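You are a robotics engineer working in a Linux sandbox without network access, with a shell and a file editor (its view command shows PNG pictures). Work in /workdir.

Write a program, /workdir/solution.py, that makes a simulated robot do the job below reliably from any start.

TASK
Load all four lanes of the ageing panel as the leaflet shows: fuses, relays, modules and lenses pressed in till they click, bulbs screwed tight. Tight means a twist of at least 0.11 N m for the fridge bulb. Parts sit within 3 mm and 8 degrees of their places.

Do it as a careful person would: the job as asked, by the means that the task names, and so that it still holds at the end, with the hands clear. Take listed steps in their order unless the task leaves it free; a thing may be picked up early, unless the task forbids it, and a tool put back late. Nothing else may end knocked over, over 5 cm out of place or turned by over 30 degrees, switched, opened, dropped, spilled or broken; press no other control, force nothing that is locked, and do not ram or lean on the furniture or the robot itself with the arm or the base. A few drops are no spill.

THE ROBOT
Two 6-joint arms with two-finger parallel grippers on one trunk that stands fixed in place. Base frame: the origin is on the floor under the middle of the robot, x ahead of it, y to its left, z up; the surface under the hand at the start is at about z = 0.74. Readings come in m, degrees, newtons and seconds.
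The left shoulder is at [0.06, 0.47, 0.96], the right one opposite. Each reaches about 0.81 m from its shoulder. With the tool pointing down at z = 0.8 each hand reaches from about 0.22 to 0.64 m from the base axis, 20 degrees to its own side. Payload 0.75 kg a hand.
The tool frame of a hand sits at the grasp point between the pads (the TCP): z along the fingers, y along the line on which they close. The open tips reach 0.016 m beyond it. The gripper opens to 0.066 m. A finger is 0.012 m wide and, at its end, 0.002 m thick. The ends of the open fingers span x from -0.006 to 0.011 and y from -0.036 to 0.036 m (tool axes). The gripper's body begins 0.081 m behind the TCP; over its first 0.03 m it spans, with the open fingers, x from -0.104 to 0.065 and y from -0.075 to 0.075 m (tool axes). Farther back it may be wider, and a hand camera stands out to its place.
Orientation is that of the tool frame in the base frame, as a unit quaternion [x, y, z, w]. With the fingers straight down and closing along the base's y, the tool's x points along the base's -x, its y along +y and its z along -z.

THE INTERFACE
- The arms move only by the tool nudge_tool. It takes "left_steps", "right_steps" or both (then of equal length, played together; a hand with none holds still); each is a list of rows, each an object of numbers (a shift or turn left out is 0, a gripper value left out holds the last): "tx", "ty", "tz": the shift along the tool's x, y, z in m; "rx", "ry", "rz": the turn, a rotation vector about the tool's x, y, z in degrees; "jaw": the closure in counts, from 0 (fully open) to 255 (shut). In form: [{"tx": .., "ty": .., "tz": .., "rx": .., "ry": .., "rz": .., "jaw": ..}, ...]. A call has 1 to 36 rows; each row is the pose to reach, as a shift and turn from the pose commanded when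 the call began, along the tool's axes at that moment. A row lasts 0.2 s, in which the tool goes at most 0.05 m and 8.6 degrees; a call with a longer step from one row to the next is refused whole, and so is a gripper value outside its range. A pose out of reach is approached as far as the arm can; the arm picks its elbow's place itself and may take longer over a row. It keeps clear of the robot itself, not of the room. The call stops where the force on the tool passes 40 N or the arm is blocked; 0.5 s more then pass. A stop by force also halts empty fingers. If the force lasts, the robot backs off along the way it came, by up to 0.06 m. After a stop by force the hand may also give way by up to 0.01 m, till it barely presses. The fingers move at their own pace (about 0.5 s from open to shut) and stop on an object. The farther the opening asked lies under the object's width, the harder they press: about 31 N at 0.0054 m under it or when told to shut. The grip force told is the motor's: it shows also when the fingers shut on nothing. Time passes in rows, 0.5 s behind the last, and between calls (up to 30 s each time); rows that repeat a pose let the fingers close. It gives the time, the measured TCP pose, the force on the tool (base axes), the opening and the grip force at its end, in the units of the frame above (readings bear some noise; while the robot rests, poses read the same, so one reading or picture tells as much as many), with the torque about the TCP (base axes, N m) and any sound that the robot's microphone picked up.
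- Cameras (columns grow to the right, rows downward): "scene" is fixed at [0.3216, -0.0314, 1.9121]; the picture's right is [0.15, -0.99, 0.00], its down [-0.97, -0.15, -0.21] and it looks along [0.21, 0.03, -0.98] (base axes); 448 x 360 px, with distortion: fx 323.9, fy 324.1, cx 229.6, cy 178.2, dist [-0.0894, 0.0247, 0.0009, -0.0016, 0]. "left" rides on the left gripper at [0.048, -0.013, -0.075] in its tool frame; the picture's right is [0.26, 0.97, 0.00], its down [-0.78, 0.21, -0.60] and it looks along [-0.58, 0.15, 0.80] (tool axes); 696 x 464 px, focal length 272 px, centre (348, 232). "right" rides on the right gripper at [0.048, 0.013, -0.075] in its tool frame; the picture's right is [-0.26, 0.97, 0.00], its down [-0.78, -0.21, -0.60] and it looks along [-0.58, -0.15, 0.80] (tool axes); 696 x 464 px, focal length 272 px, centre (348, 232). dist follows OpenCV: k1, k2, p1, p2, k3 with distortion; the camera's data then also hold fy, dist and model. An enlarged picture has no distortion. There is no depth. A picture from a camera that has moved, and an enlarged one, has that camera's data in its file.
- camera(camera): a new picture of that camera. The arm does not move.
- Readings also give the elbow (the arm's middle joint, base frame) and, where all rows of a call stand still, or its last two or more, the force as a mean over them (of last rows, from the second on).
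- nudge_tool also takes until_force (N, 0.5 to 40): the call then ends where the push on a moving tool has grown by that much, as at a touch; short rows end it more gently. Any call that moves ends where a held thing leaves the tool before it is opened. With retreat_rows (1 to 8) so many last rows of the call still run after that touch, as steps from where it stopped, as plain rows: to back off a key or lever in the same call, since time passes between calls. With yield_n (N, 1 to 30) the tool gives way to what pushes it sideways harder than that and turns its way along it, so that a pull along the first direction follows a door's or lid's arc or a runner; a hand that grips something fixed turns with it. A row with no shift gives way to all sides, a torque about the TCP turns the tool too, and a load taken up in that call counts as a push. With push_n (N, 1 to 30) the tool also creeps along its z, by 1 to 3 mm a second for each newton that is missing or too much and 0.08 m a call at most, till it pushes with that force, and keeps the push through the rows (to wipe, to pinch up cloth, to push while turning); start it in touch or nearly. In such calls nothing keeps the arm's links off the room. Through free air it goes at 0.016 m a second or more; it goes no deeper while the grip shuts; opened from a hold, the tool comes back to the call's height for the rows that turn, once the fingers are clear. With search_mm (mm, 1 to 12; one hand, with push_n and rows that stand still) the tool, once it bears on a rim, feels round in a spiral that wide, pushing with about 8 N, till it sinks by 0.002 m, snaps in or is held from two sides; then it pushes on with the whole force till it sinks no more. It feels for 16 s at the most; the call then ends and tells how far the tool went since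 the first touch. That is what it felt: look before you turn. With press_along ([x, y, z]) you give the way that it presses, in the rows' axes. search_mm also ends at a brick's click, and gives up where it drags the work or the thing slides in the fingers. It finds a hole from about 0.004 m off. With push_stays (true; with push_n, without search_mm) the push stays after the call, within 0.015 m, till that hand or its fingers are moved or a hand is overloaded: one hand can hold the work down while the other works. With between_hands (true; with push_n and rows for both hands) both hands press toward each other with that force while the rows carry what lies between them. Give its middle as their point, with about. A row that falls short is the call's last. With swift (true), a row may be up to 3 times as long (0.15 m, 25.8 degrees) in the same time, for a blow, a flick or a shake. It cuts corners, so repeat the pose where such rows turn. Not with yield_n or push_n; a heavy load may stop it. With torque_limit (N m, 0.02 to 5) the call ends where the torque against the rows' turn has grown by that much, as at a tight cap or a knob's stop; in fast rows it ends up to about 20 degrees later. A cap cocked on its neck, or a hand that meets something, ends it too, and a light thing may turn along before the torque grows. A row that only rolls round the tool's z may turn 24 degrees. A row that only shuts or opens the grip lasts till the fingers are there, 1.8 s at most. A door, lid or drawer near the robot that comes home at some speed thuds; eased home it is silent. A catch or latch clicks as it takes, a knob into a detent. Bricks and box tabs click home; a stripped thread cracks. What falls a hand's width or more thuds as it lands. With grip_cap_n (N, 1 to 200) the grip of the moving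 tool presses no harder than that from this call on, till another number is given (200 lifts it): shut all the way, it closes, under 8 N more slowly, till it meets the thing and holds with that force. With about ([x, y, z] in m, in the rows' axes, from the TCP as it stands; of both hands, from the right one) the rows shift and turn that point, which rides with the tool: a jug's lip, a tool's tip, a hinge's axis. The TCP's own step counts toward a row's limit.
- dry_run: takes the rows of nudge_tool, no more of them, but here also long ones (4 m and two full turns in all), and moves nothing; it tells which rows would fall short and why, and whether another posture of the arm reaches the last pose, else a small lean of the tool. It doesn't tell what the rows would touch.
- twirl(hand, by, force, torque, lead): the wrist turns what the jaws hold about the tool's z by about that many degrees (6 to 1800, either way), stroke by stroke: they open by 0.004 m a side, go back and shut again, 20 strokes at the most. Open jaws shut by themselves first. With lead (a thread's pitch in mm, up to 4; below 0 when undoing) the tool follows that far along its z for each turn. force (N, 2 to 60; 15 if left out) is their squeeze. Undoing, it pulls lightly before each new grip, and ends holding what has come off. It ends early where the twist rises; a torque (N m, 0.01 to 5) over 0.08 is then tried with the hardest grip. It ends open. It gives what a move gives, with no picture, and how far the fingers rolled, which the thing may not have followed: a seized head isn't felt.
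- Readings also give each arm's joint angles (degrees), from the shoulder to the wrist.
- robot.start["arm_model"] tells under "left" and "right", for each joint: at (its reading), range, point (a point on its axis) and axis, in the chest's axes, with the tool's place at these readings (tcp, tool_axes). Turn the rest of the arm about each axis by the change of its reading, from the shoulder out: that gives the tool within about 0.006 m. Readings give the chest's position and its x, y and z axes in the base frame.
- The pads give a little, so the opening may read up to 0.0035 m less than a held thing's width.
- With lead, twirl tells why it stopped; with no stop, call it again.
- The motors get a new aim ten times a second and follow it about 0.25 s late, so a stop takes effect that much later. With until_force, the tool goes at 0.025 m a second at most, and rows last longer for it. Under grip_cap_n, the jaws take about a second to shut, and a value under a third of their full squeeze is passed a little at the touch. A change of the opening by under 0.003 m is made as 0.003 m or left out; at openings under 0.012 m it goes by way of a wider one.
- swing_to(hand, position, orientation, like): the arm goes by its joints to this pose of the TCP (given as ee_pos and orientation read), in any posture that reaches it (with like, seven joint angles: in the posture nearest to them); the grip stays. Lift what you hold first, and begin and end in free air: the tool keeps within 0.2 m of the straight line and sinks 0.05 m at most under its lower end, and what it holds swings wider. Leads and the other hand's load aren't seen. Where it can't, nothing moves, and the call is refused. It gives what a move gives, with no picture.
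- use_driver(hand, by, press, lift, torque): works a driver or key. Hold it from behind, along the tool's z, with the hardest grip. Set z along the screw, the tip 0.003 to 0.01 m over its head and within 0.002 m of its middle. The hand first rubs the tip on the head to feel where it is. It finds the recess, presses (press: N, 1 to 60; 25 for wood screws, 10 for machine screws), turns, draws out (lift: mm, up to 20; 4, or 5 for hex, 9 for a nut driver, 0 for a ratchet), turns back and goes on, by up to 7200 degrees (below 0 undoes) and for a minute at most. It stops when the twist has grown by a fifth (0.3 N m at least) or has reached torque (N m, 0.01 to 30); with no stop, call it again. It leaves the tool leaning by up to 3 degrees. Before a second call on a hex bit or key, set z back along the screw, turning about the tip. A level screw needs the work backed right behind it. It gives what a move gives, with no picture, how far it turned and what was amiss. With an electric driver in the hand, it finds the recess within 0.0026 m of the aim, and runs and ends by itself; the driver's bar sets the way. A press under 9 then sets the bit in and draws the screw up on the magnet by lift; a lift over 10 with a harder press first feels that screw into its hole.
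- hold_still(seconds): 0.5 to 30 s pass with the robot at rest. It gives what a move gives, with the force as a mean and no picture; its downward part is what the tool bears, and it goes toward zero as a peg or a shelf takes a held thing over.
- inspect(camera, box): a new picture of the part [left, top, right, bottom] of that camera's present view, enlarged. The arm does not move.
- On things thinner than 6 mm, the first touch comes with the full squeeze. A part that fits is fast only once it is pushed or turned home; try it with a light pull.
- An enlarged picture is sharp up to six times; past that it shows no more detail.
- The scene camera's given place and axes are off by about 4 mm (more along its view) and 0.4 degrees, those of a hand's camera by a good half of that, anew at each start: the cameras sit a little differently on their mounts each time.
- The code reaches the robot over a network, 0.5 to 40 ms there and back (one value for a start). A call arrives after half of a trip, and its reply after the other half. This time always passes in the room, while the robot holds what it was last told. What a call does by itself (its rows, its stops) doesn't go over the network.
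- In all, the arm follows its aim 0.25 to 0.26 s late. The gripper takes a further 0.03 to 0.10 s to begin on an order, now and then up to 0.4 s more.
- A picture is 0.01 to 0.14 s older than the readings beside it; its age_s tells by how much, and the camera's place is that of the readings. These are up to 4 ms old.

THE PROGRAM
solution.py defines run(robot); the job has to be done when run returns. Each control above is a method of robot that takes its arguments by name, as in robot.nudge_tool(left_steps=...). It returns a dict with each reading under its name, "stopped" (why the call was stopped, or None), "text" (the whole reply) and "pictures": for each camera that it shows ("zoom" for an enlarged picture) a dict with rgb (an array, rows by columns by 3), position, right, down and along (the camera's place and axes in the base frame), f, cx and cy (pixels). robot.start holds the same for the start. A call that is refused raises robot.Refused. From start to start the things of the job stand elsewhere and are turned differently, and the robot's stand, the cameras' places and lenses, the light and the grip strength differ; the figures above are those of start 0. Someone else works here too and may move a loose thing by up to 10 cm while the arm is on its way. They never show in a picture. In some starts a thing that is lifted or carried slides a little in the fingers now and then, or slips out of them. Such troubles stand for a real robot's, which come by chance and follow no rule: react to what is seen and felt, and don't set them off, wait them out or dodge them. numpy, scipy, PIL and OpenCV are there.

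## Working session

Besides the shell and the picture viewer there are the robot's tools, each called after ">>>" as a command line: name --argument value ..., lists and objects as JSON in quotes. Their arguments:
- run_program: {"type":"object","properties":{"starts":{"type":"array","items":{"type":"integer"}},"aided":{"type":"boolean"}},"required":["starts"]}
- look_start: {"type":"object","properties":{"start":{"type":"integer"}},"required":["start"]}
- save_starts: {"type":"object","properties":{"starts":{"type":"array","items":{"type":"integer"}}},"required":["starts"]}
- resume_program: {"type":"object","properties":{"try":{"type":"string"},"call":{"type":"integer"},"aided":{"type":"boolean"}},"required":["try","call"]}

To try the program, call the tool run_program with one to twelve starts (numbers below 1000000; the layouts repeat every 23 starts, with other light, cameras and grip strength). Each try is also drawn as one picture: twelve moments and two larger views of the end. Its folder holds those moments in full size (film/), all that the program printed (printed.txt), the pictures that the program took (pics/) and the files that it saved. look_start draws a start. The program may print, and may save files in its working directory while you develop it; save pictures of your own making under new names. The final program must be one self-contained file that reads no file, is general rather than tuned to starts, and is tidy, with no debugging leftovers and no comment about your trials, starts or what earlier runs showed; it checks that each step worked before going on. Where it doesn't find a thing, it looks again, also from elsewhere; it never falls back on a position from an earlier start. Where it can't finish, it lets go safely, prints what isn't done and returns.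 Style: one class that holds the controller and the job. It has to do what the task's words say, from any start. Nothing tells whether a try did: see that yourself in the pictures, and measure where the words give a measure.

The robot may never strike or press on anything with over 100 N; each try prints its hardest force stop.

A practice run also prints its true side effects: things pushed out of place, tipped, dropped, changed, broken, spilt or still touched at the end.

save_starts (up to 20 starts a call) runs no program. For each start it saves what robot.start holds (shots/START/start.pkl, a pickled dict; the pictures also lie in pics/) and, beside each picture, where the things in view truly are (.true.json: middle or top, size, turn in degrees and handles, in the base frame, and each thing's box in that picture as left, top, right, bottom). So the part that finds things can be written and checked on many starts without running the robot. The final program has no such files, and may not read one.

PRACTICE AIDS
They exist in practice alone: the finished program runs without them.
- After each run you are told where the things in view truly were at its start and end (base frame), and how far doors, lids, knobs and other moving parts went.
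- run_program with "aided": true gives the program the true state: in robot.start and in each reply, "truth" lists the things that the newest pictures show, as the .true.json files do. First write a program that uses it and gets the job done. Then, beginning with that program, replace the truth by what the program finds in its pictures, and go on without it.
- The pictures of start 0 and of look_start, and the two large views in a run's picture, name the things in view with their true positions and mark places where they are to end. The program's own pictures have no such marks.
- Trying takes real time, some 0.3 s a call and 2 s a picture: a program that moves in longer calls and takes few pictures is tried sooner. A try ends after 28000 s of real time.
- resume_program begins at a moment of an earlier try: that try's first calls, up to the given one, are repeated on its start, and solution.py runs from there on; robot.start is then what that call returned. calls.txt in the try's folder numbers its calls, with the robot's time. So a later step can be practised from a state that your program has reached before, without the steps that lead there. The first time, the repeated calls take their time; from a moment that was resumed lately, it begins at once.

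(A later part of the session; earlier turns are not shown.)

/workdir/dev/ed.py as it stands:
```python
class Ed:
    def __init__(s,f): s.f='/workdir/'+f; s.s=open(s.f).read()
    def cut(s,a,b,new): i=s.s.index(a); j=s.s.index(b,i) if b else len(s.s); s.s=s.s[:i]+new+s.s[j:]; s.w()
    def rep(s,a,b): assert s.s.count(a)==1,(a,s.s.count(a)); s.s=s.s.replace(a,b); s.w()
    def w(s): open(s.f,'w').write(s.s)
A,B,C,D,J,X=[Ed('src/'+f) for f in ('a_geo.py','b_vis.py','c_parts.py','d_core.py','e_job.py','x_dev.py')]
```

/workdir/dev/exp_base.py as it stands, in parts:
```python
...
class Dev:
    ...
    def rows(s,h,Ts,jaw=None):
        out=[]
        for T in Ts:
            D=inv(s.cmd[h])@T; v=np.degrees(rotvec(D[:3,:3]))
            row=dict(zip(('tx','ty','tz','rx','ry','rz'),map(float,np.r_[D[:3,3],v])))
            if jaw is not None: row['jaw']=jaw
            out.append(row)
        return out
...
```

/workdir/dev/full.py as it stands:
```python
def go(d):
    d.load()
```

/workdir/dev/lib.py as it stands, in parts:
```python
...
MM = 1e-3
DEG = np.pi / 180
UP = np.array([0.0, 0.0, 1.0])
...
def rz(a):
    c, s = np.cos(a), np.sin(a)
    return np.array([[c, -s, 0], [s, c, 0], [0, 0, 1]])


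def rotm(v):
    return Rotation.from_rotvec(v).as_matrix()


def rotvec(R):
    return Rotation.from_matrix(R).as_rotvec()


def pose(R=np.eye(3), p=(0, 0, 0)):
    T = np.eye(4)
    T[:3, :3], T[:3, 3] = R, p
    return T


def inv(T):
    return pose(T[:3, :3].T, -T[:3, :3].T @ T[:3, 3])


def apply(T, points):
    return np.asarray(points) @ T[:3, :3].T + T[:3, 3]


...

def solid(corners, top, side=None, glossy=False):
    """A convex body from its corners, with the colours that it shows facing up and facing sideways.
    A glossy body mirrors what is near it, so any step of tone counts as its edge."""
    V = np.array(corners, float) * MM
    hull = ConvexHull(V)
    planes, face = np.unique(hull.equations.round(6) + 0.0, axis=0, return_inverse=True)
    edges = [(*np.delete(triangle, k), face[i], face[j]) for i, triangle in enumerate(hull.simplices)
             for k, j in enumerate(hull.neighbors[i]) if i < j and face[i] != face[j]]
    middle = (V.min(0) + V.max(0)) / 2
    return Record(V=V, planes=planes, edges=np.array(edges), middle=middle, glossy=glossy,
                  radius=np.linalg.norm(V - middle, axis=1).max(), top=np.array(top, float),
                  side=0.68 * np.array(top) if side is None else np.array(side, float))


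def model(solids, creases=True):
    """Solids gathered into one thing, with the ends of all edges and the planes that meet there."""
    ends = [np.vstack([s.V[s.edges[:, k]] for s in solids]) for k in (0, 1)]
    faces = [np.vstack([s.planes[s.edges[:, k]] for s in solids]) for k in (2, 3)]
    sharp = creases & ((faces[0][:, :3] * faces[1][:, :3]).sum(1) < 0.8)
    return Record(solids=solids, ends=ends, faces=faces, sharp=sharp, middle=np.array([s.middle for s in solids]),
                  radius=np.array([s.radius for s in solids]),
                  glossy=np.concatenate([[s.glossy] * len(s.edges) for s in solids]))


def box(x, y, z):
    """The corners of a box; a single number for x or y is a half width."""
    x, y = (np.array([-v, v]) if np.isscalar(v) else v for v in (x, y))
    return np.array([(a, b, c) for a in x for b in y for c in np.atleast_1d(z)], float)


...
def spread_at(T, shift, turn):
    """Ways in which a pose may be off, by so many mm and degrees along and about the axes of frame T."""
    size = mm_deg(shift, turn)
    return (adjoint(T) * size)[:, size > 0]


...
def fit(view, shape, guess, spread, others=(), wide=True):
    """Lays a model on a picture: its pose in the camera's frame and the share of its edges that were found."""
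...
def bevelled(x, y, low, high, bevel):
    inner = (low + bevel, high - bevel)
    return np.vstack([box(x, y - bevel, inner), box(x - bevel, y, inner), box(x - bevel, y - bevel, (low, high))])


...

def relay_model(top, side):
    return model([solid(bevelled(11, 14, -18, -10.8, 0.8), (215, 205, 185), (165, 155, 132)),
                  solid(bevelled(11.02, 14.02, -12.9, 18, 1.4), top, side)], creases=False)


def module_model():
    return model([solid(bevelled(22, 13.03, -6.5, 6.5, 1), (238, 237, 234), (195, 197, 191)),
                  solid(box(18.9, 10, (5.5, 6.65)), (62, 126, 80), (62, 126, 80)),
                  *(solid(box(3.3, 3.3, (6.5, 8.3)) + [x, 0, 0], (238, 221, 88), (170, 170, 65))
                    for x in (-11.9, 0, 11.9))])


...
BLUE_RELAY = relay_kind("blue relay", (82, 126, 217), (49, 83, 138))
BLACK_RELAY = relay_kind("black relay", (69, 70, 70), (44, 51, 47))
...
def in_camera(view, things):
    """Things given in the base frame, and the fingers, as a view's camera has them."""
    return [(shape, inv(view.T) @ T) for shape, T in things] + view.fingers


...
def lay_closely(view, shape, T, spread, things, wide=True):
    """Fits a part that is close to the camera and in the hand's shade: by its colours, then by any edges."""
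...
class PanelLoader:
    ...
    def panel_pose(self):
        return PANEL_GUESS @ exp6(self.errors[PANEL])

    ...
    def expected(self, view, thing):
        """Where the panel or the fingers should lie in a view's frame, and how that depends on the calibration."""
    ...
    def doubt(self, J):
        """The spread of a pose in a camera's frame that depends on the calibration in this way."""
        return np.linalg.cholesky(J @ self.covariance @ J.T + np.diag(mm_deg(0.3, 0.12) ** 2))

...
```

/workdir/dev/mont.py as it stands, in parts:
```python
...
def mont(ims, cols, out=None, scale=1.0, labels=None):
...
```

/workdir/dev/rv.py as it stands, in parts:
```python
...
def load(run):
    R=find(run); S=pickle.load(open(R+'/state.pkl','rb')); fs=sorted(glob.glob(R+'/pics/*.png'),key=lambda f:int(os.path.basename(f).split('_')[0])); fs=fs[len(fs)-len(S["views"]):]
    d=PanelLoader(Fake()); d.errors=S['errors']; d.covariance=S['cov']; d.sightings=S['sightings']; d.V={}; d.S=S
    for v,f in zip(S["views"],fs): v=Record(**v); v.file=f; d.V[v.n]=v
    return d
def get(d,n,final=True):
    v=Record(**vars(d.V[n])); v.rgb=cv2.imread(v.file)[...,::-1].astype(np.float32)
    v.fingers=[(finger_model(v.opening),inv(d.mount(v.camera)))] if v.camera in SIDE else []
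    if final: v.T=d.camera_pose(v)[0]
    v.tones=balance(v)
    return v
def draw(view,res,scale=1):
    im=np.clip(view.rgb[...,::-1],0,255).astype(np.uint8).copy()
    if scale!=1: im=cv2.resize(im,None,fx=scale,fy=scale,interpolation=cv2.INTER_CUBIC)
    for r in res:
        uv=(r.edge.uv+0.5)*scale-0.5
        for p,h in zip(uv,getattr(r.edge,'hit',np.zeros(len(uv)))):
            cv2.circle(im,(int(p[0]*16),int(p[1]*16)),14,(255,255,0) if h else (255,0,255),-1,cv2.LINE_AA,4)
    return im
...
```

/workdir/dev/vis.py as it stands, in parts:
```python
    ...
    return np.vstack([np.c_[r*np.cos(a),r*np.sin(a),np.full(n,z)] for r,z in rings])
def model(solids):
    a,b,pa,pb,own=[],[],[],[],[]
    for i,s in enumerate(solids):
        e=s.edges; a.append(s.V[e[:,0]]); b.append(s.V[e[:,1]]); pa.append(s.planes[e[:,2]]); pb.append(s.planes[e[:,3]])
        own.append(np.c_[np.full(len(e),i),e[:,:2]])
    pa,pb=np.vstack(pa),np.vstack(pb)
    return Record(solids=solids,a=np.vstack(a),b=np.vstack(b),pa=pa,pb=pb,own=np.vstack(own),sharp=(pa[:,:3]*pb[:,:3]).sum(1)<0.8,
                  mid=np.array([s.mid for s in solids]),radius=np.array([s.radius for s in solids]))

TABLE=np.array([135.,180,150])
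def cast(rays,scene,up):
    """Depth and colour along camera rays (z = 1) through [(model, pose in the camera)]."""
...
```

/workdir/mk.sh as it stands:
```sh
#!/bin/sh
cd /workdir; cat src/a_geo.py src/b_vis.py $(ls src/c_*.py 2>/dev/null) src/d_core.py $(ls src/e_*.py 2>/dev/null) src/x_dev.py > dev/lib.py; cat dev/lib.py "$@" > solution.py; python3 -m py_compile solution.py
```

```bash
cd /workdir && cat > dev/ins.py <<'EOF'
import sys,glob,re
kind=sys.argv[1]; rows=[]
for p in sys.argv[2:]:
  for R in sorted(glob.glob('/workdir/runs/%s*'%p)):
    L=open(R+'/dev.txt').read().split('\n'); cur=None; lane=None
    for l in L:
        if '=====' in l: lane=l.split()[-1]; cur=None
        if l.startswith('PLAN'):
            cur=None
            m=re.match(r'PLAN (.*?) (left|right) cost.* to (\S+) \[.*?\] yaw (\S+) lean (\S+)',l)
            if m and kind in m[1] and m[3]==lane: cur=dict(R=R[14:].replace('_start',':'),lane=lane,hand=m[2][0],yaw=int(m[4]),lean=int(m[5]),ev=[]); rows.append(cur)
        elif cur is not None:
            f=lambda s:[float(x) for x in re.findall(r'-?\d+\.?\d*',s)]
            if l.startswith('   off'): v=f(l); cur['ev'].append('L(%.1f %.1f %.1f)'%tuple(v[:3]))
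            if l.startswith('   after'): v=f(l); cur['ev'].append('a(%.1f t%.0f)'%(v[2],(v[3]**2+v[4]**2)**.5))
            if l.startswith('   pressed'): cur['ev'].append('p%d'%f(l)[0])
            if 'snap' in l: cur['ev'].append('SNAP')
            if 'pop' in l: cur['ev'].append('POP')
            if l.startswith('   home'): v=f(l.split('[')[1]); cur['ev'].append('H(%.1f t%.0f)'%(v[2],(v[3]**2+v[4]**2)**.5))
            if 'TROUBLE' in l: cur['ev'].append('!'+l.split()[-1])
for r in sorted(rows,key=lambda r:(r['lean'],r['hand'],r['lane'])): print(r['R'],r['lane'],r['hand'],r['yaw'],r['lean'],' '.join(r['ev'])[:170])
EOF
python3 dev/ins.py relay 039 041
```

```text
039:10 3 r 90 15 L(0.5 -0.7 7.8) p12 SNAP p20 H(0.2 t1)
039:15 3 r 89 15 L(1.5 0.3 8.4) L(-0.0 0.3 6.4) p12 SNAP p20 H(1.0 t2)
039:9 3 r 90 15 L(-0.1 0.1 6.8) p12 SNAP p20 H(0.5 t1)
039:13 2 r 0 20 L(-0.0 0.1 5.8) p12 SNAP p20 H(-1.2 t4)
039:19 2 r 0 20 L(-1.1 1.3 7.6) L(1.0 0.4 6.4) p12 SNAP p20 H(-1.0 t6)
039:9 2 r 0 20 L(-0.8 -1.1 8.5) p12 p20 H(1.3 t6) p12 SNAP p19 H(-2.1 t3)
041:13 2 r 0 20 L(-0.1 1.1 7.0) p12 a(6.1 t1) p20 a(1.4 t3) H(0.3 t3) p12 SNAP p19 H(-1.9 t2)
039:11 3 r 90 20 L(0.1 0.6 6.9) p12 SNAP p20 H(1.3 t5)
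039:12 3 r 90 20 L(0.3 0.5 6.1) p12 SNAP p20 H(0.7 t3)
039:13 3 r 90 20 L(0.0 -1.1 8.7) p12 SNAP p20 H(0.7 t1)
039:14 3 r 90 20 L(0.0 0.0 6.5) p12 SNAP p20 H(0.5 t3)
039:19 3 r 90 20 L(0.0 0.5 6.5) SNAP p12 H(1.1 t5)
039:6 3 r 90 20 L(0.1 0.5 6.2) p12 SNAP p20 H(1.2 t4)
039:7 3 r 91 20 L(0.1 0.1 7.2) p12 p20 SNAP H(1.6 t2)
039:8 3 r 90 20 L(0.2 0.6 6.0) p12 SNAP p20 H(1.5 t3)
041:11 3 r 90 20 L(0.2 0.7 6.7) p12 a(1.8 t3) SNAP p20 H(0.9 t3)
041:13 3 r 90 20 L(0.1 0.8 6.1) p12 a(3.4 t1) SNAP p20 H(1.1 t1)
041:6 3 r 90 20 L(0.0 0.6 6.2) p12 a(2.5 t1) SNAP p20 H(0.8 t4)
041:7 3 r 91 20 L(0.5 -1.6 7.9) L(0.3 0.8 6.9) p12 a(3.4 t2) SNAP p20 H(0.2 t1)
039:11 2 r 0 25 L(0.4 -1.3 8.6) L(0.3 0.6 6.7) p12 SNAP p20 H(-1.6 t5)
039:15 2 r 89 25 L(-0.8 -1.6 9.4) L(-0.8 -1.1 7.6) L(-0.6 -1.2 7.6) L(-1.0 -1.1 7.7) p12 SNAP p20 H(-0.3 t2)
041:11 2 r 0 25 L(-1.4 1.0 7.2) p12 a(3.9 t3) SNAP p20 H(-1.6 t4)
039:16 1 r 0 30 L(0.5 0.1 7.4) p12 SNAP p20 H(-0.2 t7)
039:10 2 r 90 30 L(0.4 0.8 6.7) p12 p20 H(5.0 t2) SNAP p12 H(1.3 t5)
039:6 2 r 90 30 L(0.2 -0.0 6.9) p12 SNAP p20 H(0.7 t3)
041:6 2 r 90 30 L(0.6 -0.5 7.8) p12 a(6.9 t8) L(0.3 0.6 6.1) p12 a(2.3 t2) SNAP p20 H(-1.2 t2)
039:16 3 r 90 30 L(0.2 0.6 6.3) p12 SNAP p20 H(1.9 t4)
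039:12 1 r 0 35 L(-2.7 0.7 9.1) L(-2.4 -0.2 8.2) L(0.8 -0.0 7.3) p12 p20 H(1.3 t7) SNAP p12 H(-1.1 t4)
039:14 1 r 0 35 L(-0.7 0.3 7.3) p12 p20 H(1.9 t3) p12 SNAP p19 H(-1.9 t2)
039:15 1 r -1 35 L(-1.1 0.7 7.9) p12 p20 H(1.9 t4) p12 SNAP p19 H(-1.9 t2)
039:6 1 r 0 35 L(0.6 -0.0 8.0) p12 p20 H(3.0 t3) p12 SNAP p19 H(0.2 t4)
039:7 1 r 1 35 L(0.0 0.1 8.3) p12 p20 H(2.1 t4) p12 SNAP p19 H(-0.7 t4)
039:8 1 r 0 35 L(-1.9 1.1 8.5) L(-0.2 0.8 7.0) p12 p20 H(2.8 t2) p12 SNAP p19 H(-1.5 t2)
039:9 1 r 0 35 L(0.4 0.1 7.6) p12 SNAP p20 H(0.9 t4)
041:6 1 r 0 35 L(-0.4 0.5 7.1) p12 a(3.7 t3) SNAP p20 H(0.9 t6)
041:7 1 r 1 35 L(0.6 0.2 7.4) p12 a(3.8 t1) SNAP p20 H(0.8 t5)
039:12 2 r 90 35 L(0.0 0.2 6.4) p12 p20 H(2.9 t2) SNAP p12 H(0.7 t6)
039:16 2 r 90 35 L(0.3 1.0 6.7) p12 SNAP p20 H(1.6 t2)
041:7 0 l 1 40 !carry
039:11 1 r 90 40 L(0.7 0.9 6.4) p12 p20 H(2.8 t3) SNAP p12 H(1.8 t4)
039:13 1 r 90 40 L(-0.4 0.7 6.8) p12 p20 H(0.8 t3) p12 SNAP p19 H(1.5 t2)
041:11 1 r 90 40 L(0.5 1.0 7.5) p12 a(3.7 t1) p20 a(2.0 t3) H(2.1 t2) p12 SNAP p19 H(0.5 t4)
041:13 1 r 90 40 L(0.4 -0.9 8.7) p12 a(3.8 t2) p20 a(1.6 t2) SNAP H(0.9 t2)
039:10 0 l 0 45 L(-0.2 0.2 7.7) p12 SNAP p20 H(0.2 t3)
039:11 0 l 0 45 L(0.2 0.1 7.2) p12 SNAP p20 H(0.7 t3)
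039:16 0 l 0 45 L(-0.5 0.2 8.1) p12 SNAP p20 H(0.0 t3)
039:19 0 l 0 45 L(0.8 0.0 7.2) p12 SNAP p20 H(0.8 t3)
039:7 0 l -89 45 L(0.5 -0.9 7.7) p12 SNAP p20 H(-0.1 t1)
039:9 0 l 0 45 L(0.4 0.3 8.1) p12 SNAP p20 H(0.9 t4)
041:11 0 l 0 45 L(1.0 0.0 7.7) p12 a(3.8 t3) SNAP p20 H(0.3 t5)
041:7 0 l 1 45 !carry
039:19 1 r 90 45 L(0.6 1.4 4.2) p12 p20 H(3.0 t5) p12 p19 p24 H(0.1 t9) p12 SNAP p19 H(0.2 t5)
039:14 2 r 90 45 L(-0.4 -2.1 8.3) L(0.2 0.8 6.5) p12 p20 H(2.3 t2) p12 SNAP p19 H(-0.3 t6)
039:7 2 r 91 45 L(0.3 1.3 7.4) L(0.0 -1.8 8.1) L(-0.3 -1.1 8.1) L(-1.0 -0.8 8.6) p12 p20 H(9.2 t15) p12 p19 p24 H(8.9 t9) SNAP p12 H(0.6 t5)
039:8 2 r 90 45 L(0.1 -1.0 7.6) p12 p20 H(2.0 t2) SNAP p12 H(0.5 t5)
041:7 2 r 91 45 L(0.3 0.8 7.0) p12 a(4.5 t2) p20 a(1.9 t4) H(1.4 t4) p12 p19 p24 H(0.7 t6) p12 p19 p24 H(0.8 t6) p12 SNAP p19 H(0.7 t7)
039:16 3 r 90 45 L(0.6 -0.7 8.5) p12 p20 H(3.2 t18) !home
039:12 0 l 0 50 L(0.1 0.4 7.8) p12 SNAP p20 H(0.5 t4)
039:13 0 l 0 50 L(-1.3 -0.3 9.1) L(-1.0 -0.2 8.4) p12 SNAP p20 H(0.0 t3)
039:14 0 l 0 50 L(0.2 0.1 7.6) p12 SNAP p20 H(0.2 t3)
039:6 0 l 0 50 L(-0.0 -0.1 8.5) p12 L(-0.9 -0.3 8.1) p12 p20 H(0.3 t8) p12 p19 p24 H(0.7 t8) p12 p19 p24 H(1.3 t10) p12 p19 p24 H(0.6 t6) !home
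039:8 0 l 0 50 L(1.0 0.1 7.3) p12 SNAP p20 H(0.9 t2)
041:13 0 l 0 50 L(-1.6 -1.2 8.6) L(-0.5 0.2 8.6) p12 a(2.5 t3) p20 a(0.9 t4) H(1.3 t5) p12 SNAP p19 H(1.4 t4)
041:6 0 l 0 50 L(0.0 -0.5 8.8) p12 a(2.7 t2) SNAP p20 H(1.4 t7)
041:7 0 l -89 50 L(-0.0 0.9 8.6) p12 a(7.0 t7) p20 a(6.4 t7) H(3.7 t16) p12 p19 p24 H(0.8 t8) p12 p19 p24 H(4.0 t5) p12 p19 p24 H(3.3 t6) !home
041:7 0 l 1 50 !carry
039:6 0 l 0 60 !pick
039:6 0 l 0 60 
```

```bash
cd /workdir && python3 dev/ins.py module 039 | cut -c1-130; echo; python3 dev/ins.py lens 039 | cut -c1-150
```

```text
039:16 3 r 0 0 L(-0.4 -0.3 1.7) p12 SNAP p20 H(1.2 t1)
039:12 2 r 0 5 L(-0.3 -0.2 2.1) p12 SNAP p20 H(0.4 t0)
039:7 2 r 1 5 L(-0.4 -0.4 4.0) p12 SNAP p20 H(0.4 t0)
039:12 3 r 0 5 L(-0.4 -0.3 2.0) p12 SNAP p20 H(1.3 t1)
039:19 3 r 0 5 L(-0.6 -0.3 2.0) SNAP p12 H(1.5 t1)
039:8 3 r 0 5 L(-0.3 -0.4 1.8) p12 SNAP p20 H(0.7 t0)
039:14 1 r 0 10 L(-0.4 -0.3 1.6) p12 SNAP p20 H(0.7 t0)
039:16 1 r 0 10 L(-0.4 -0.4 1.6) p12 SNAP p20 H(0.9 t1)
039:10 2 r 0 10 L(-0.5 -0.2 2.4) p12 SNAP p20 H(1.0 t0)
039:11 2 r 0 10 L(-0.3 0.3 2.0) SNAP p12 H(1.3 t1)
039:13 2 r 0 10 L(-0.3 -0.3 1.7) p12 SNAP p20 H(0.6 t0)
039:14 2 r 0 10 L(0.1 0.1 1.6) p12 SNAP p20 H(0.4 t1)
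039:15 2 r -1 10 L(1.7 0.7 5.2) L(-0.5 -0.2 2.1) p12 SNAP p20 H(0.7 t0)
039:16 2 r 0 10 L(-0.2 -0.1 1.8) p12 SNAP p20 H(1.0 t0)
039:19 2 r 0 10 L(-0.3 -0.2 1.8) p12 SNAP p20 H(1.5 t1)
039:8 2 r 0 10 L(-0.4 -0.3 1.8) p12 SNAP p20 H(0.6 t0)
039:9 2 r 0 10 L(-0.4 -0.3 2.2) p12 SNAP p20 H(0.5 t1)
039:10 3 r 0 10 L(-0.3 -0.3 1.8) p12 SNAP p20 H(0.8 t0)
039:11 3 r 0 10 L(-0.6 -0.4 2.1) SNAP p12 H(0.8 t0)
039:13 3 r 0 10 L(-0.4 -0.4 1.9) p12 SNAP p20 H(0.8 t0)
039:14 3 r 0 10 L(-0.3 -0.2 1.9) p12 SNAP p20 H(1.0 t0)
039:15 3 r -1 10 L(-0.5 -0.4 1.9) p12 SNAP p20 H(0.1 t1)
039:7 3 r 1 10 L(-0.4 -0.4 2.9) SNAP p12 H(0.8 t0)
039:9 3 r 0 10 L(-0.5 -0.2 1.9) p12 SNAP p20 H(0.9 t0)
039:10 1 r 0 15 L(-0.4 -0.3 1.9) p12 SNAP p20 H(0.9 t0)
039:11 1 r 0 15 L(-0.5 -0.1 1.9) SNAP p12 H(1.4 t1)
039:12 1 r 0 15 L(-0.5 -0.2 2.3) SNAP p12 H(1.3 t0)
039:13 1 r 0 15 L(-0.4 -0.3 2.6) SNAP p12 H(0.6 t0)
039:15 1 r -1 15 L(-0.3 -0.2 2.9) p12 SNAP p20 H(0.1 t1)
039:19 1 r 0 15 L(-0.5 -0.1 2.2) SNAP p12 H(1.2 t0)
039:7 1 r 1 15 L(-0.6 -0.3 3.8) p12 SNAP p20 H(0.8 t0)
039:8 1 r 0 15 L(-0.3 -0.3 2.0) SNAP p12 H(0.7 t0)
039:9 1 r 0 15 L(-0.4 -0.2 2.4) p12 SNAP p20 H(0.6 t0)
039:10 0 r 90 25 L(-0.6 -0.5 2.5) p12 SNAP p20 H(0.7 t1)
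039:12 0 r 90 25 L(-0.6 -0.7 2.2) SNAP p12 H(0.9 t1)
039:13 0 r 90 25 L(-0.7 -0.7 2.3) p12 SNAP p20 H(0.8 t1)
039:16 0 r 0 25 L(-0.4 -0.2 2.5) p12 SNAP p20 H(1.0 t0)
039:19 0 r 90 25 L(-0.5 -0.2 3.2) SNAP p12 H(0.7 t1)
039:7 0 r 91 25 L(-0.7 -0.6 3.6) p12 SNAP p20 H(0.7 t1)
039:8 0 r 90 25 L(-0.6 -0.7 2.3) SNAP p12 H(0.9 t1)
039:9 0 r 90 25 L(-0.3 -0.3 2.3) p12 SNAP p20 H(0.7 t1)
039:11 0 r 0 30 L(-0.8 -0.3 2.0) SNAP p12 H(0.5 t0)
039:14 0 r 90 30 L(1.1 0.5 5.4) p12 p20 H(2.0 t1) SNAP p12 H(0.7 t1)
039:15 0 r -1 30 L(-0.5 -0.1 3.0) SNAP p12 H(0.6 t0)

039:10 1 r 0 15 L(-0.4 -0.5 3.0) p12 SNAP p20 H(0.7 t0)
039:12 1 r 0 15 L(-0.3 1.1 5.5) L(-0.4 -0.3 2.3) p12 SNAP p20 H(0.8 t0)
039:13 1 r 0 15 L(-0.4 -0.5 3.1) SNAP p12 H(0.6 t0)
039:14 1 r 0 15 L(-0.5 -0.5 2.4) p12 SNAP p20 H(0.5 t0)
039:16 1 r 0 15 L(-0.3 -0.5 2.3) p12 SNAP p20 H(0.3 t0)
039:19 1 r 0 15 L(0.1 -0.1 2.3) p12 SNAP p20 H(0.3 t0)
039:9 1 r 0 15 L(-0.3 -0.3 3.2) p12 SNAP p20 H(0.4 t0)
039:10 2 r 0 15 L(0.5 1.2 5.0) L(-0.5 1.0 5.1) L(0.1 0.9 5.0) L(-0.4 -0.2 2.1) SNAP p12 H(0.4 t0)
039:12 2 r 0 15 L(-0.6 -0.4 2.1) p12 SNAP p20 H(0.5 t0)
039:13 2 r 0 15 L(1.5 0.4 5.0) L(-0.5 1.2 5.1) L(-0.2 -0.5 2.7) p12 p20 H(0.2 t0) !lens
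039:15 2 r -1 15 L(0.5 0.7 5.0) L(-0.4 -0.2 3.3) p12 SNAP p20 H(0.7 t0)
039:16 2 r 0 15 L(0.4 0.6 5.0) L(0.1 0.6 5.0) L(-0.2 -0.4 2.4) p12 SNAP p20 H(0.2 t0)
039:19 2 r 0 15 L(-0.5 -0.5 2.4) p12 p20 H(0.1 t0) !lens
039:7 2 r 0 15 L(-0.2 -0.5 3.1) p12 SNAP p20 H(0.2 t0)
039:8 2 r 0 15 L(1.5 -0.0 5.2) L(-0.3 1.2 5.0) L(-0.4 -0.2 2.0) p12 SNAP p20 H(0.4 t0)
039:10 3 r 0 15 L(-0.1 -0.3 0.8) p12 p20 H(0.5 t0) !lens
039:11 3 r 0 15 L(0.2 0.5 5.8) L(-0.5 -0.4 1.9) SNAP p12 H(0.5 t0)
039:12 3 r 0 15 L(-0.4 -0.6 1.8) p12 SNAP p20 H(0.7 t0)
039:13 3 r 0 15 L(-0.6 -0.7 1.2) p12 p20 H(0.4 t0) !lens
039:14 3 r 0 15 L(0.9 0.8 5.4) L(-0.5 -0.3 1.8) p12 SNAP p20 H(0.7 t0)
039:15 3 r -1 15 L(-0.4 -0.4 2.0) p12 SNAP p20 H(0.8 t0)
039:19 3 r 0 15 L(0.8 -1.3 5.1) L(-0.1 1.0 5.4) L(0.5 0.1 5.0) L(-0.4 -0.5 2.5) p12 p20 H(0.3 t0) !lens
039:7 3 r 1 15 L(-0.6 -0.5 2.0) p12 SNAP p20 H(0.4 t0)
039:8 3 r 0 15 L(-0.3 -0.3 1.8) SNAP p12 H(0.6 t0)
039:11 2 r 0 20 L(-0.5 -0.2 1.6) SNAP p12 H(0.1 t0)
039:12 3 r 0 20 L(0.8 0.3 5.7) L(0.8 0.6 5.7) L(-0.5 -0.6 1.5) p12 p20 H(0.6 t0) !lens
039:16 0 r 90 25 L(0.6 -0.1 5.2) L(0.8 -0.4 5.4) L(0.3 -1.1 5.3) L(0.9 0.3 5.5) L(-0.5 -0.2 3.3) p12 SNAP p20 H(-0.1 t0)
039:11 1 r 0 25 L(0.1 -0.5 1.7) SNAP p12 H(0.4 t0)
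039:13 2 r 0 25 L(-0.1 -0.5 1.7) p12 SNAP p20 H(0.2 t0)
039:14 2 r 0 25 L(-0.6 -0.5 2.4) p12 SNAP p20 H(0.2 t0)
039:7 2 r 1 25 L(-0.4 -0.6 2.5) p12 p20 H(0.0 t0) !lens
039:9 2 r 0 25 L(-0.4 -0.3 1.7) p12 SNAP p20 H(0.1 t1)
039:13 3 r 0 25 L(-0.3 -0.6 1.9) p12 SNAP p20 H(0.5 t0)
039:9 3 r 0 25 L(-0.3 -0.5 2.2) SNAP p12 H(0.5 t0)
039:10 0 r 0 30 L(-0.6 -0.3 3.1) p12 SNAP p20 H(0.4 t0)
039:12 0 r 0 30 L(-0.0 -0.7 1.6) p12 SNAP p20 H(0.2 t0)
039:13 0 r 0 30 L(-0.3 -0.3 2.6) SNAP p12 H(0.4 t0)
039:14 0 r 0 30 L(-0.8 -0.6 3.8) L(-0.6 -0.3 3.4) SNAP p12 H(0.2 t0)
039:15 0 r -1 30 L(0.1 1.4 5.9) L(-0.7 -0.2 3.6) p12 SNAP p20 H(0.5 t0)
039:19 0 r 0 30 L(0.8 -0.8 5.8) L(0.4 -0.5 5.2) L(1.2 1.8 5.6) L(-0.2 -0.1 1.7) p12 SNAP p20 H(-0.2 t1)
039:7 0 r 1 30 L(-0.8 -0.5 5.5) L(0.1 -1.4 4.7) L(-1.1 -1.5 5.0) L(-0.6 -0.6 4.3) L(-0.4 -0.3 3.6) p12 SNAP p20 H(0.3 t0)
039:9 0 r 90 30 L(-0.8 -0.7 3.5) p12 SNAP p20 H(-0.1 t0)
039:8 1 r 0 30 L(-0.3 -0.6 2.4) SNAP p12 H(0.5 t1)
039:11 0 r 0 35 L(-1.5 -0.2 4.9) L(-1.2 0.6 5.0) L(-0.7 -0.1 2.1) p12 SNAP p20 H(0.3 t0)
039:8 0 r 0 35 L(0.4 1.2 5.5) L(-0.7 -0.2 2.2) p12 SNAP p20 H(0.3 t0)
039:15 1 r -1 35 L(-0.9 -0.8 4.1) L(-0.5 -0.7 3.7) p12 SNAP p20 H(0.6 t0)
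039:7 1 r 1 35 L(-0.3 0.6 5.4) L(-0.3 -0.7 4.4) L(-0.5 -1.1 5.5) L(-0.4 0.5 5.8) L(-0.6 0.5 5.7) L(-0.4 -0.6 4.3) L(-1.3 0.5 5.9) L(0.5 0.3 5.7) L(-0.
039:19 2 r 0 35 L(0.2 0.7 5.7) L(-0.5 -0.5 2.3) SNAP p12 H(0.3 t0)
039:16 3 r 0 35 L(1.8 1.4 5.8) L(-0.2 -0.5 1.7) p12 SNAP p20 H(0.4 t1)
039:19 3 r 0 35 L(1.8 0.8 5.1) L(0.1 0.6 5.6) L(-0.2 -0.7 1.9) SNAP p12 H(0.5 t1)
039:9 3 r 0 35 !pick
```

```bash
cd /workdir && cp -r src dev/src_041 && PYTHONPATH=dev:$PYTHONPATH python3 - <<'EOF'
from ed import *
A.rep('''def solid(corners, top, side=None, glossy=False):
    """A convex body from its corners, with the colours that it shows facing up and facing sideways.
    A glossy body mirrors what is near it, so any step of tone counts as its edge."""''','''def solid(corners, top, side=None, glossy=False, creases=True):
    """A convex body from its corners, with the colours that it shows facing up and facing sideways.
    A glossy body mirrors what is near it, so any step of tone counts as its edge. Without creases,
    only its silhouette counts."""''') if 0 else None
B.rep('''def solid(corners, top, side=None, glossy=False):
    """A convex body from its corners, with the colours that it shows facing up and facing sideways.
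    A glossy body mirrors what is near it, so any step of tone counts as its edge."""''','''def solid(corners, top, side=None, glossy=False, creases=True):
    """A convex body from its corners, with the colours that it shows facing up and facing sideways.
    A glossy body mirrors what is near it, so any step of tone counts as its edge. Without creases,
    only its silhouette counts."""''')
B.rep("middle=middle, glossy=glossy,\n","middle=middle, glossy=glossy, creases=creases,\n")
B.cut("def model(solids, creases=True):","def box(",'''def model(solids):
    """Solids gathered into one thing, with the ends of all edges and the planes that meet there."""
    ends = [np.vstack([s.V[s.edges[:, k]] for s in solids]) for k in (0, 1)]
    faces = [np.vstack([s.planes[s.edges[:, k]] for s in solids]) for k in (2, 3)]
    glossy, creases = np.repeat([(s.glossy, s.creases) for s in solids], [len(s.edges) for s in solids], axis=0).T
    sharp = creases & ((faces[0][:, :3] * faces[1][:, :3]).sum(1) < 0.8)
    return Record(solids=solids, ends=ends, faces=faces, sharp=sharp, glossy=glossy,
                  middle=np.array([s.middle for s in solids]), radius=np.array([s.radius for s in solids]))


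''')
C.cut("def relay_model(top, side):","def module_model",'''def relay_model(top, side):
    return model([solid(bevelled(11, 14, -18, -10.8, 0.8), (215, 205, 185), (165, 155, 132), creases=False),
                  solid(bevelled(11.02, 14.02, -12.9, 18, 1.4), top, side, creases=False)])


''')
EOF
./mk.sh dev/full.py; cat > dev/t43.py <<'EOF'
from rv import *
import re
def relay2(top, side, z=-11.5):
    return model([solid(bevelled(11, 14, -18, -10.8, 0.8), (215, 205, 185), (165, 155, 132), creases=False),
                  solid(bevelled(11.02, 14.02, -12.9, 18, 1.4), top, side, creases=False),
                  solid(np.vstack([box(11.1, 12.6, (z, z+1)),box(9.6, 14.1, (z, z+1))]), side, side)])
cols={'blue':((82, 126, 217), (49, 83, 138)),'black':((69, 70, 70), (44, 51, 47))}
ims=[]
for R in sorted(glob.glob('/workdir/runs/041*')+glob.glob('/workdir/runs/039*'))[int(sys.argv[1])::2]:
    d=load(R); L=open(R+'/dev.txt').read().split('\n'); cur=None
    for i,l in enumerate(L):
        if l.startswith('PLAN'):
            m=re.match(r'PLAN (\w+) relay (left|right) cost.* to (\d) \[.*?\] yaw (\S+) lean (\S+)',l); cur=m
        if l.startswith('   sight'): n=int(l.split()[1])
        if cur and l.startswith('   off'):
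            off=np.array([float(x) for x in re.findall(r'-?\d+\.?\d*',l)])
            if off[2]>7.6: continue
            v=get(d,n); kind=BLUE_RELAY if cur[1]=='blue' else BLACK_RELAY
            seat=d.panel_pose()@d.seat(kind,int(cur[3])); T=pose(rotm(off[3:]*DEG)@seat[:3,:3],seat[:3,3]+off[:3]*MM)
            g,J=d.expected(v,'panel'); p=fit(v,d.panel_shape,g,d.doubt(J),in_camera(v,[(kind.shape,T)]),wide=False); v.T=d.panel_pose()@inv(p.T)
            yaw=int(cur[4])*DEG; out=[]
            for sh in (kind.shape,relay2(*cols[cur[1]])):
                ax=pose(rz(yaw),T[:3,3]); f=lay_closely(v,sh,T,spread_at(ax,(1.5,0.6,1.5),(0.8,3,0.8)),[(d.panel_shape,d.panel_pose())],False)
                foot=-0.018*UP; o=rz(-yaw)@(apply(f.T,foot)-apply(seat,foot))/MM; out+=[*o,(rz(-yaw)@rotvec(f.T[:3,:3]@seat[:3,:3].T))[1]/DEG,f.share]
            print(R[14:],cur[1][:3],cur[2][0],cur[3],cur[4],cur[5],' '.join('%5.2f'%x for x in out),flush=True)
            if len(ims)<6: ims.append(draw(v,[f],2)[160:600,400:1000])
if sys.argv[1]=='0': mont(ims,3,'/workdir/v/a.png',0.9)
EOF
(python3 dev/t43.py 0 > /tmp/a0 & python3 dev/t43.py 1 > /tmp/a1; wait); cat /tmp/a0 /tmp/a1 | sort -k3,3 -k5,5n -k6,6n | cut -c4-
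```

```text
_start11 blu l 0 0 45  0.72  0.00  7.09 -0.52  0.93  0.99 -0.02  6.86 -3.10  0.93
_start19 blu l 0 0 45  0.30 -0.19  7.05  0.09  0.91  0.66 -0.07  6.97 -0.98  0.91
_start8 blu l 0 0 50  1.17  0.19  7.15 -0.29  0.93  3.30  0.36  6.59 -5.32  0.89
_start13 bla r 2 0 20  0.47  0.13  5.89 -1.79  0.94  0.47  0.11  5.85 -1.69  0.95
_start19 bla r 2 0 20  0.01 -0.16  6.19  4.31  0.97  0.36 -0.19  6.31  2.64  0.96
_start19 bla r 2 0 20  1.10  1.41  7.34 -6.13  0.94  0.48  1.37  7.75 -5.38  0.92
_start13 bla r 2 0 20 -1.00  0.97  7.12  2.43  0.95 -0.94  0.93  7.03  2.80  0.94
_start11 bla r 2 0 25 -1.18  1.39  7.32  1.52  0.92 -1.82  1.35  7.39  4.73  0.92
_start11 bla r 2 0 25 -1.07  1.25  7.18  1.60  0.92 -1.83  0.80  7.25  4.63  0.91
_start16 bla r 1 -0 30  0.52  0.12  7.35  0.21  0.98  0.58 -0.03  7.40 -0.25  0.98
_start12 bla r 1 -0 35 -1.56  1.34  8.11  0.66  0.87  0.45  0.31  7.27  0.80  0.91
_start14 bla r 1 0 35 -0.45  0.51  7.19  0.15  0.97  0.11  0.14  6.98  0.34  0.96
_start8 bla r 1 0 35 -0.10  0.32  6.89  0.01  0.93 -0.53  0.35  6.90  2.59  0.92
_start6 bla r 1 -0 35 -0.26  0.50  7.12 -0.59  0.97 -0.25  0.44  7.05 -0.34  0.96
_start7 bla r 1 1 35  0.62  0.20  7.39 -0.39  0.97  0.90  0.13  7.35 -1.68  0.96
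_start15 blu r 3 89 15  0.48 -0.04  6.43 -0.71  0.85  0.54 -0.05  6.37 -0.67  0.86
_start15 bla r 2 89 25 -1.89  1.21  7.76  1.99  0.91 -2.33  1.21  7.96  2.96  0.94
_start9 blu r 3 90 15  0.51 -0.17  6.64 -1.02  0.89  0.64 -0.33  6.70 -1.62  0.92
_start11 blu r 3 90 20  0.49 -0.03  6.85  0.19  0.99  0.42 -0.02  6.85  0.62  0.97
_start12 blu r 3 90 20  1.14 -0.60  6.24 -2.78  0.95  1.17 -0.59  6.16 -2.45  0.94
_start14 blu r 3 90 20  0.90 -0.37  6.33 -2.39  0.89  0.93 -0.42  6.30 -2.36  0.92
_start19 blu r 3 90 20  0.80 -0.03  6.57 -0.89  0.97  0.81 -0.55  6.37 -0.15  0.92
_start6 blu r 3 90 20  0.82 -0.21  6.26 -1.51  0.95  0.79 -0.18  6.07 -0.59  0.93
_start8 blu r 3 90 20  0.72 -0.10  6.01 -0.66  0.91  0.67 -0.09  6.00 -0.49  0.90
_start11 blu r 3 90 20  0.68 -0.22  6.65 -0.59  0.92  0.64 -0.10  6.63 -0.33  0.91
_start13 blu r 3 90 20  0.81 -0.13  6.12 -1.50  0.91  0.69 -0.12  6.13 -1.13  0.91
_start6 blu r 3 90 20  0.51 -0.02  6.18 -0.03  0.93  0.43 -0.13  6.16  0.36  0.93
_start10 bla r 2 90 30  0.79 -0.46  6.76  0.08  0.97  1.04 -0.51  6.54  0.09  0.97
_start16 blu r 3 90 30  0.62 -0.18  6.26 -0.23  0.91  0.56 -0.13  6.23  0.29  0.95
_start6 bla r 2 90 30  0.97 -0.07  6.87 -2.97  0.96  1.13 -0.35  6.84 -3.17  0.97
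_start6 bla r 2 90 30  0.64 -0.29  6.10  0.60  0.97  0.89 -0.34  6.02 -0.09  0.96
_start12 bla r 2 90 35 -3.63  1.35  8.55  5.55  0.92 -3.07  1.31  8.28  3.72  0.91
_start16 bla r 2 90 35  0.18  0.03  6.78  2.33  0.97  0.40 -0.08  6.68  1.54  0.97
_start11 bla r 1 90 40  0.72 -0.70  6.43  0.61  0.94  1.53 -0.89  6.03 -2.16  0.91
_start13 bla r 1 90 40  0.63  0.15  6.78 -0.75  0.96  0.75  0.07  6.79 -0.42  0.98
_start11 bla r 1 90 40  0.42 -0.50  7.65 -0.05  0.92  2.18 -0.62  7.09 -3.46  0.90
_start14 bla r 2 90 45  1.04 -0.30  6.51 -0.25  0.94  1.57 -0.56  6.32 -1.57  0.95
_start19 bla r 1 90 45 -0.75 -0.42  3.97 10.03  0.95  0.48 -0.49  4.05 11.73  0.90
_start8 bla r 2 90 45  0.46  0.09  7.62 -4.95  0.88 -1.93 -0.07  8.43  0.31  0.90
_start7 blu r 3 91 20  0.70 -0.41  7.28 -2.08  0.97  0.52 -0.35  7.17 -0.87  0.95
_start7 blu r 3 91 20  0.55 -0.16  6.87 -1.69  0.96  0.96 -0.32  6.87 -3.18  0.94
_start7 bla r 2 91 45  0.50 -0.03  7.54  0.46  0.91  3.13 -0.52  6.75 -3.71  0.90
_start7 bla r 2 91 45  1.47 -0.37  6.92  0.77  0.97  5.91 -0.46  5.67 -6.93  0.88
```

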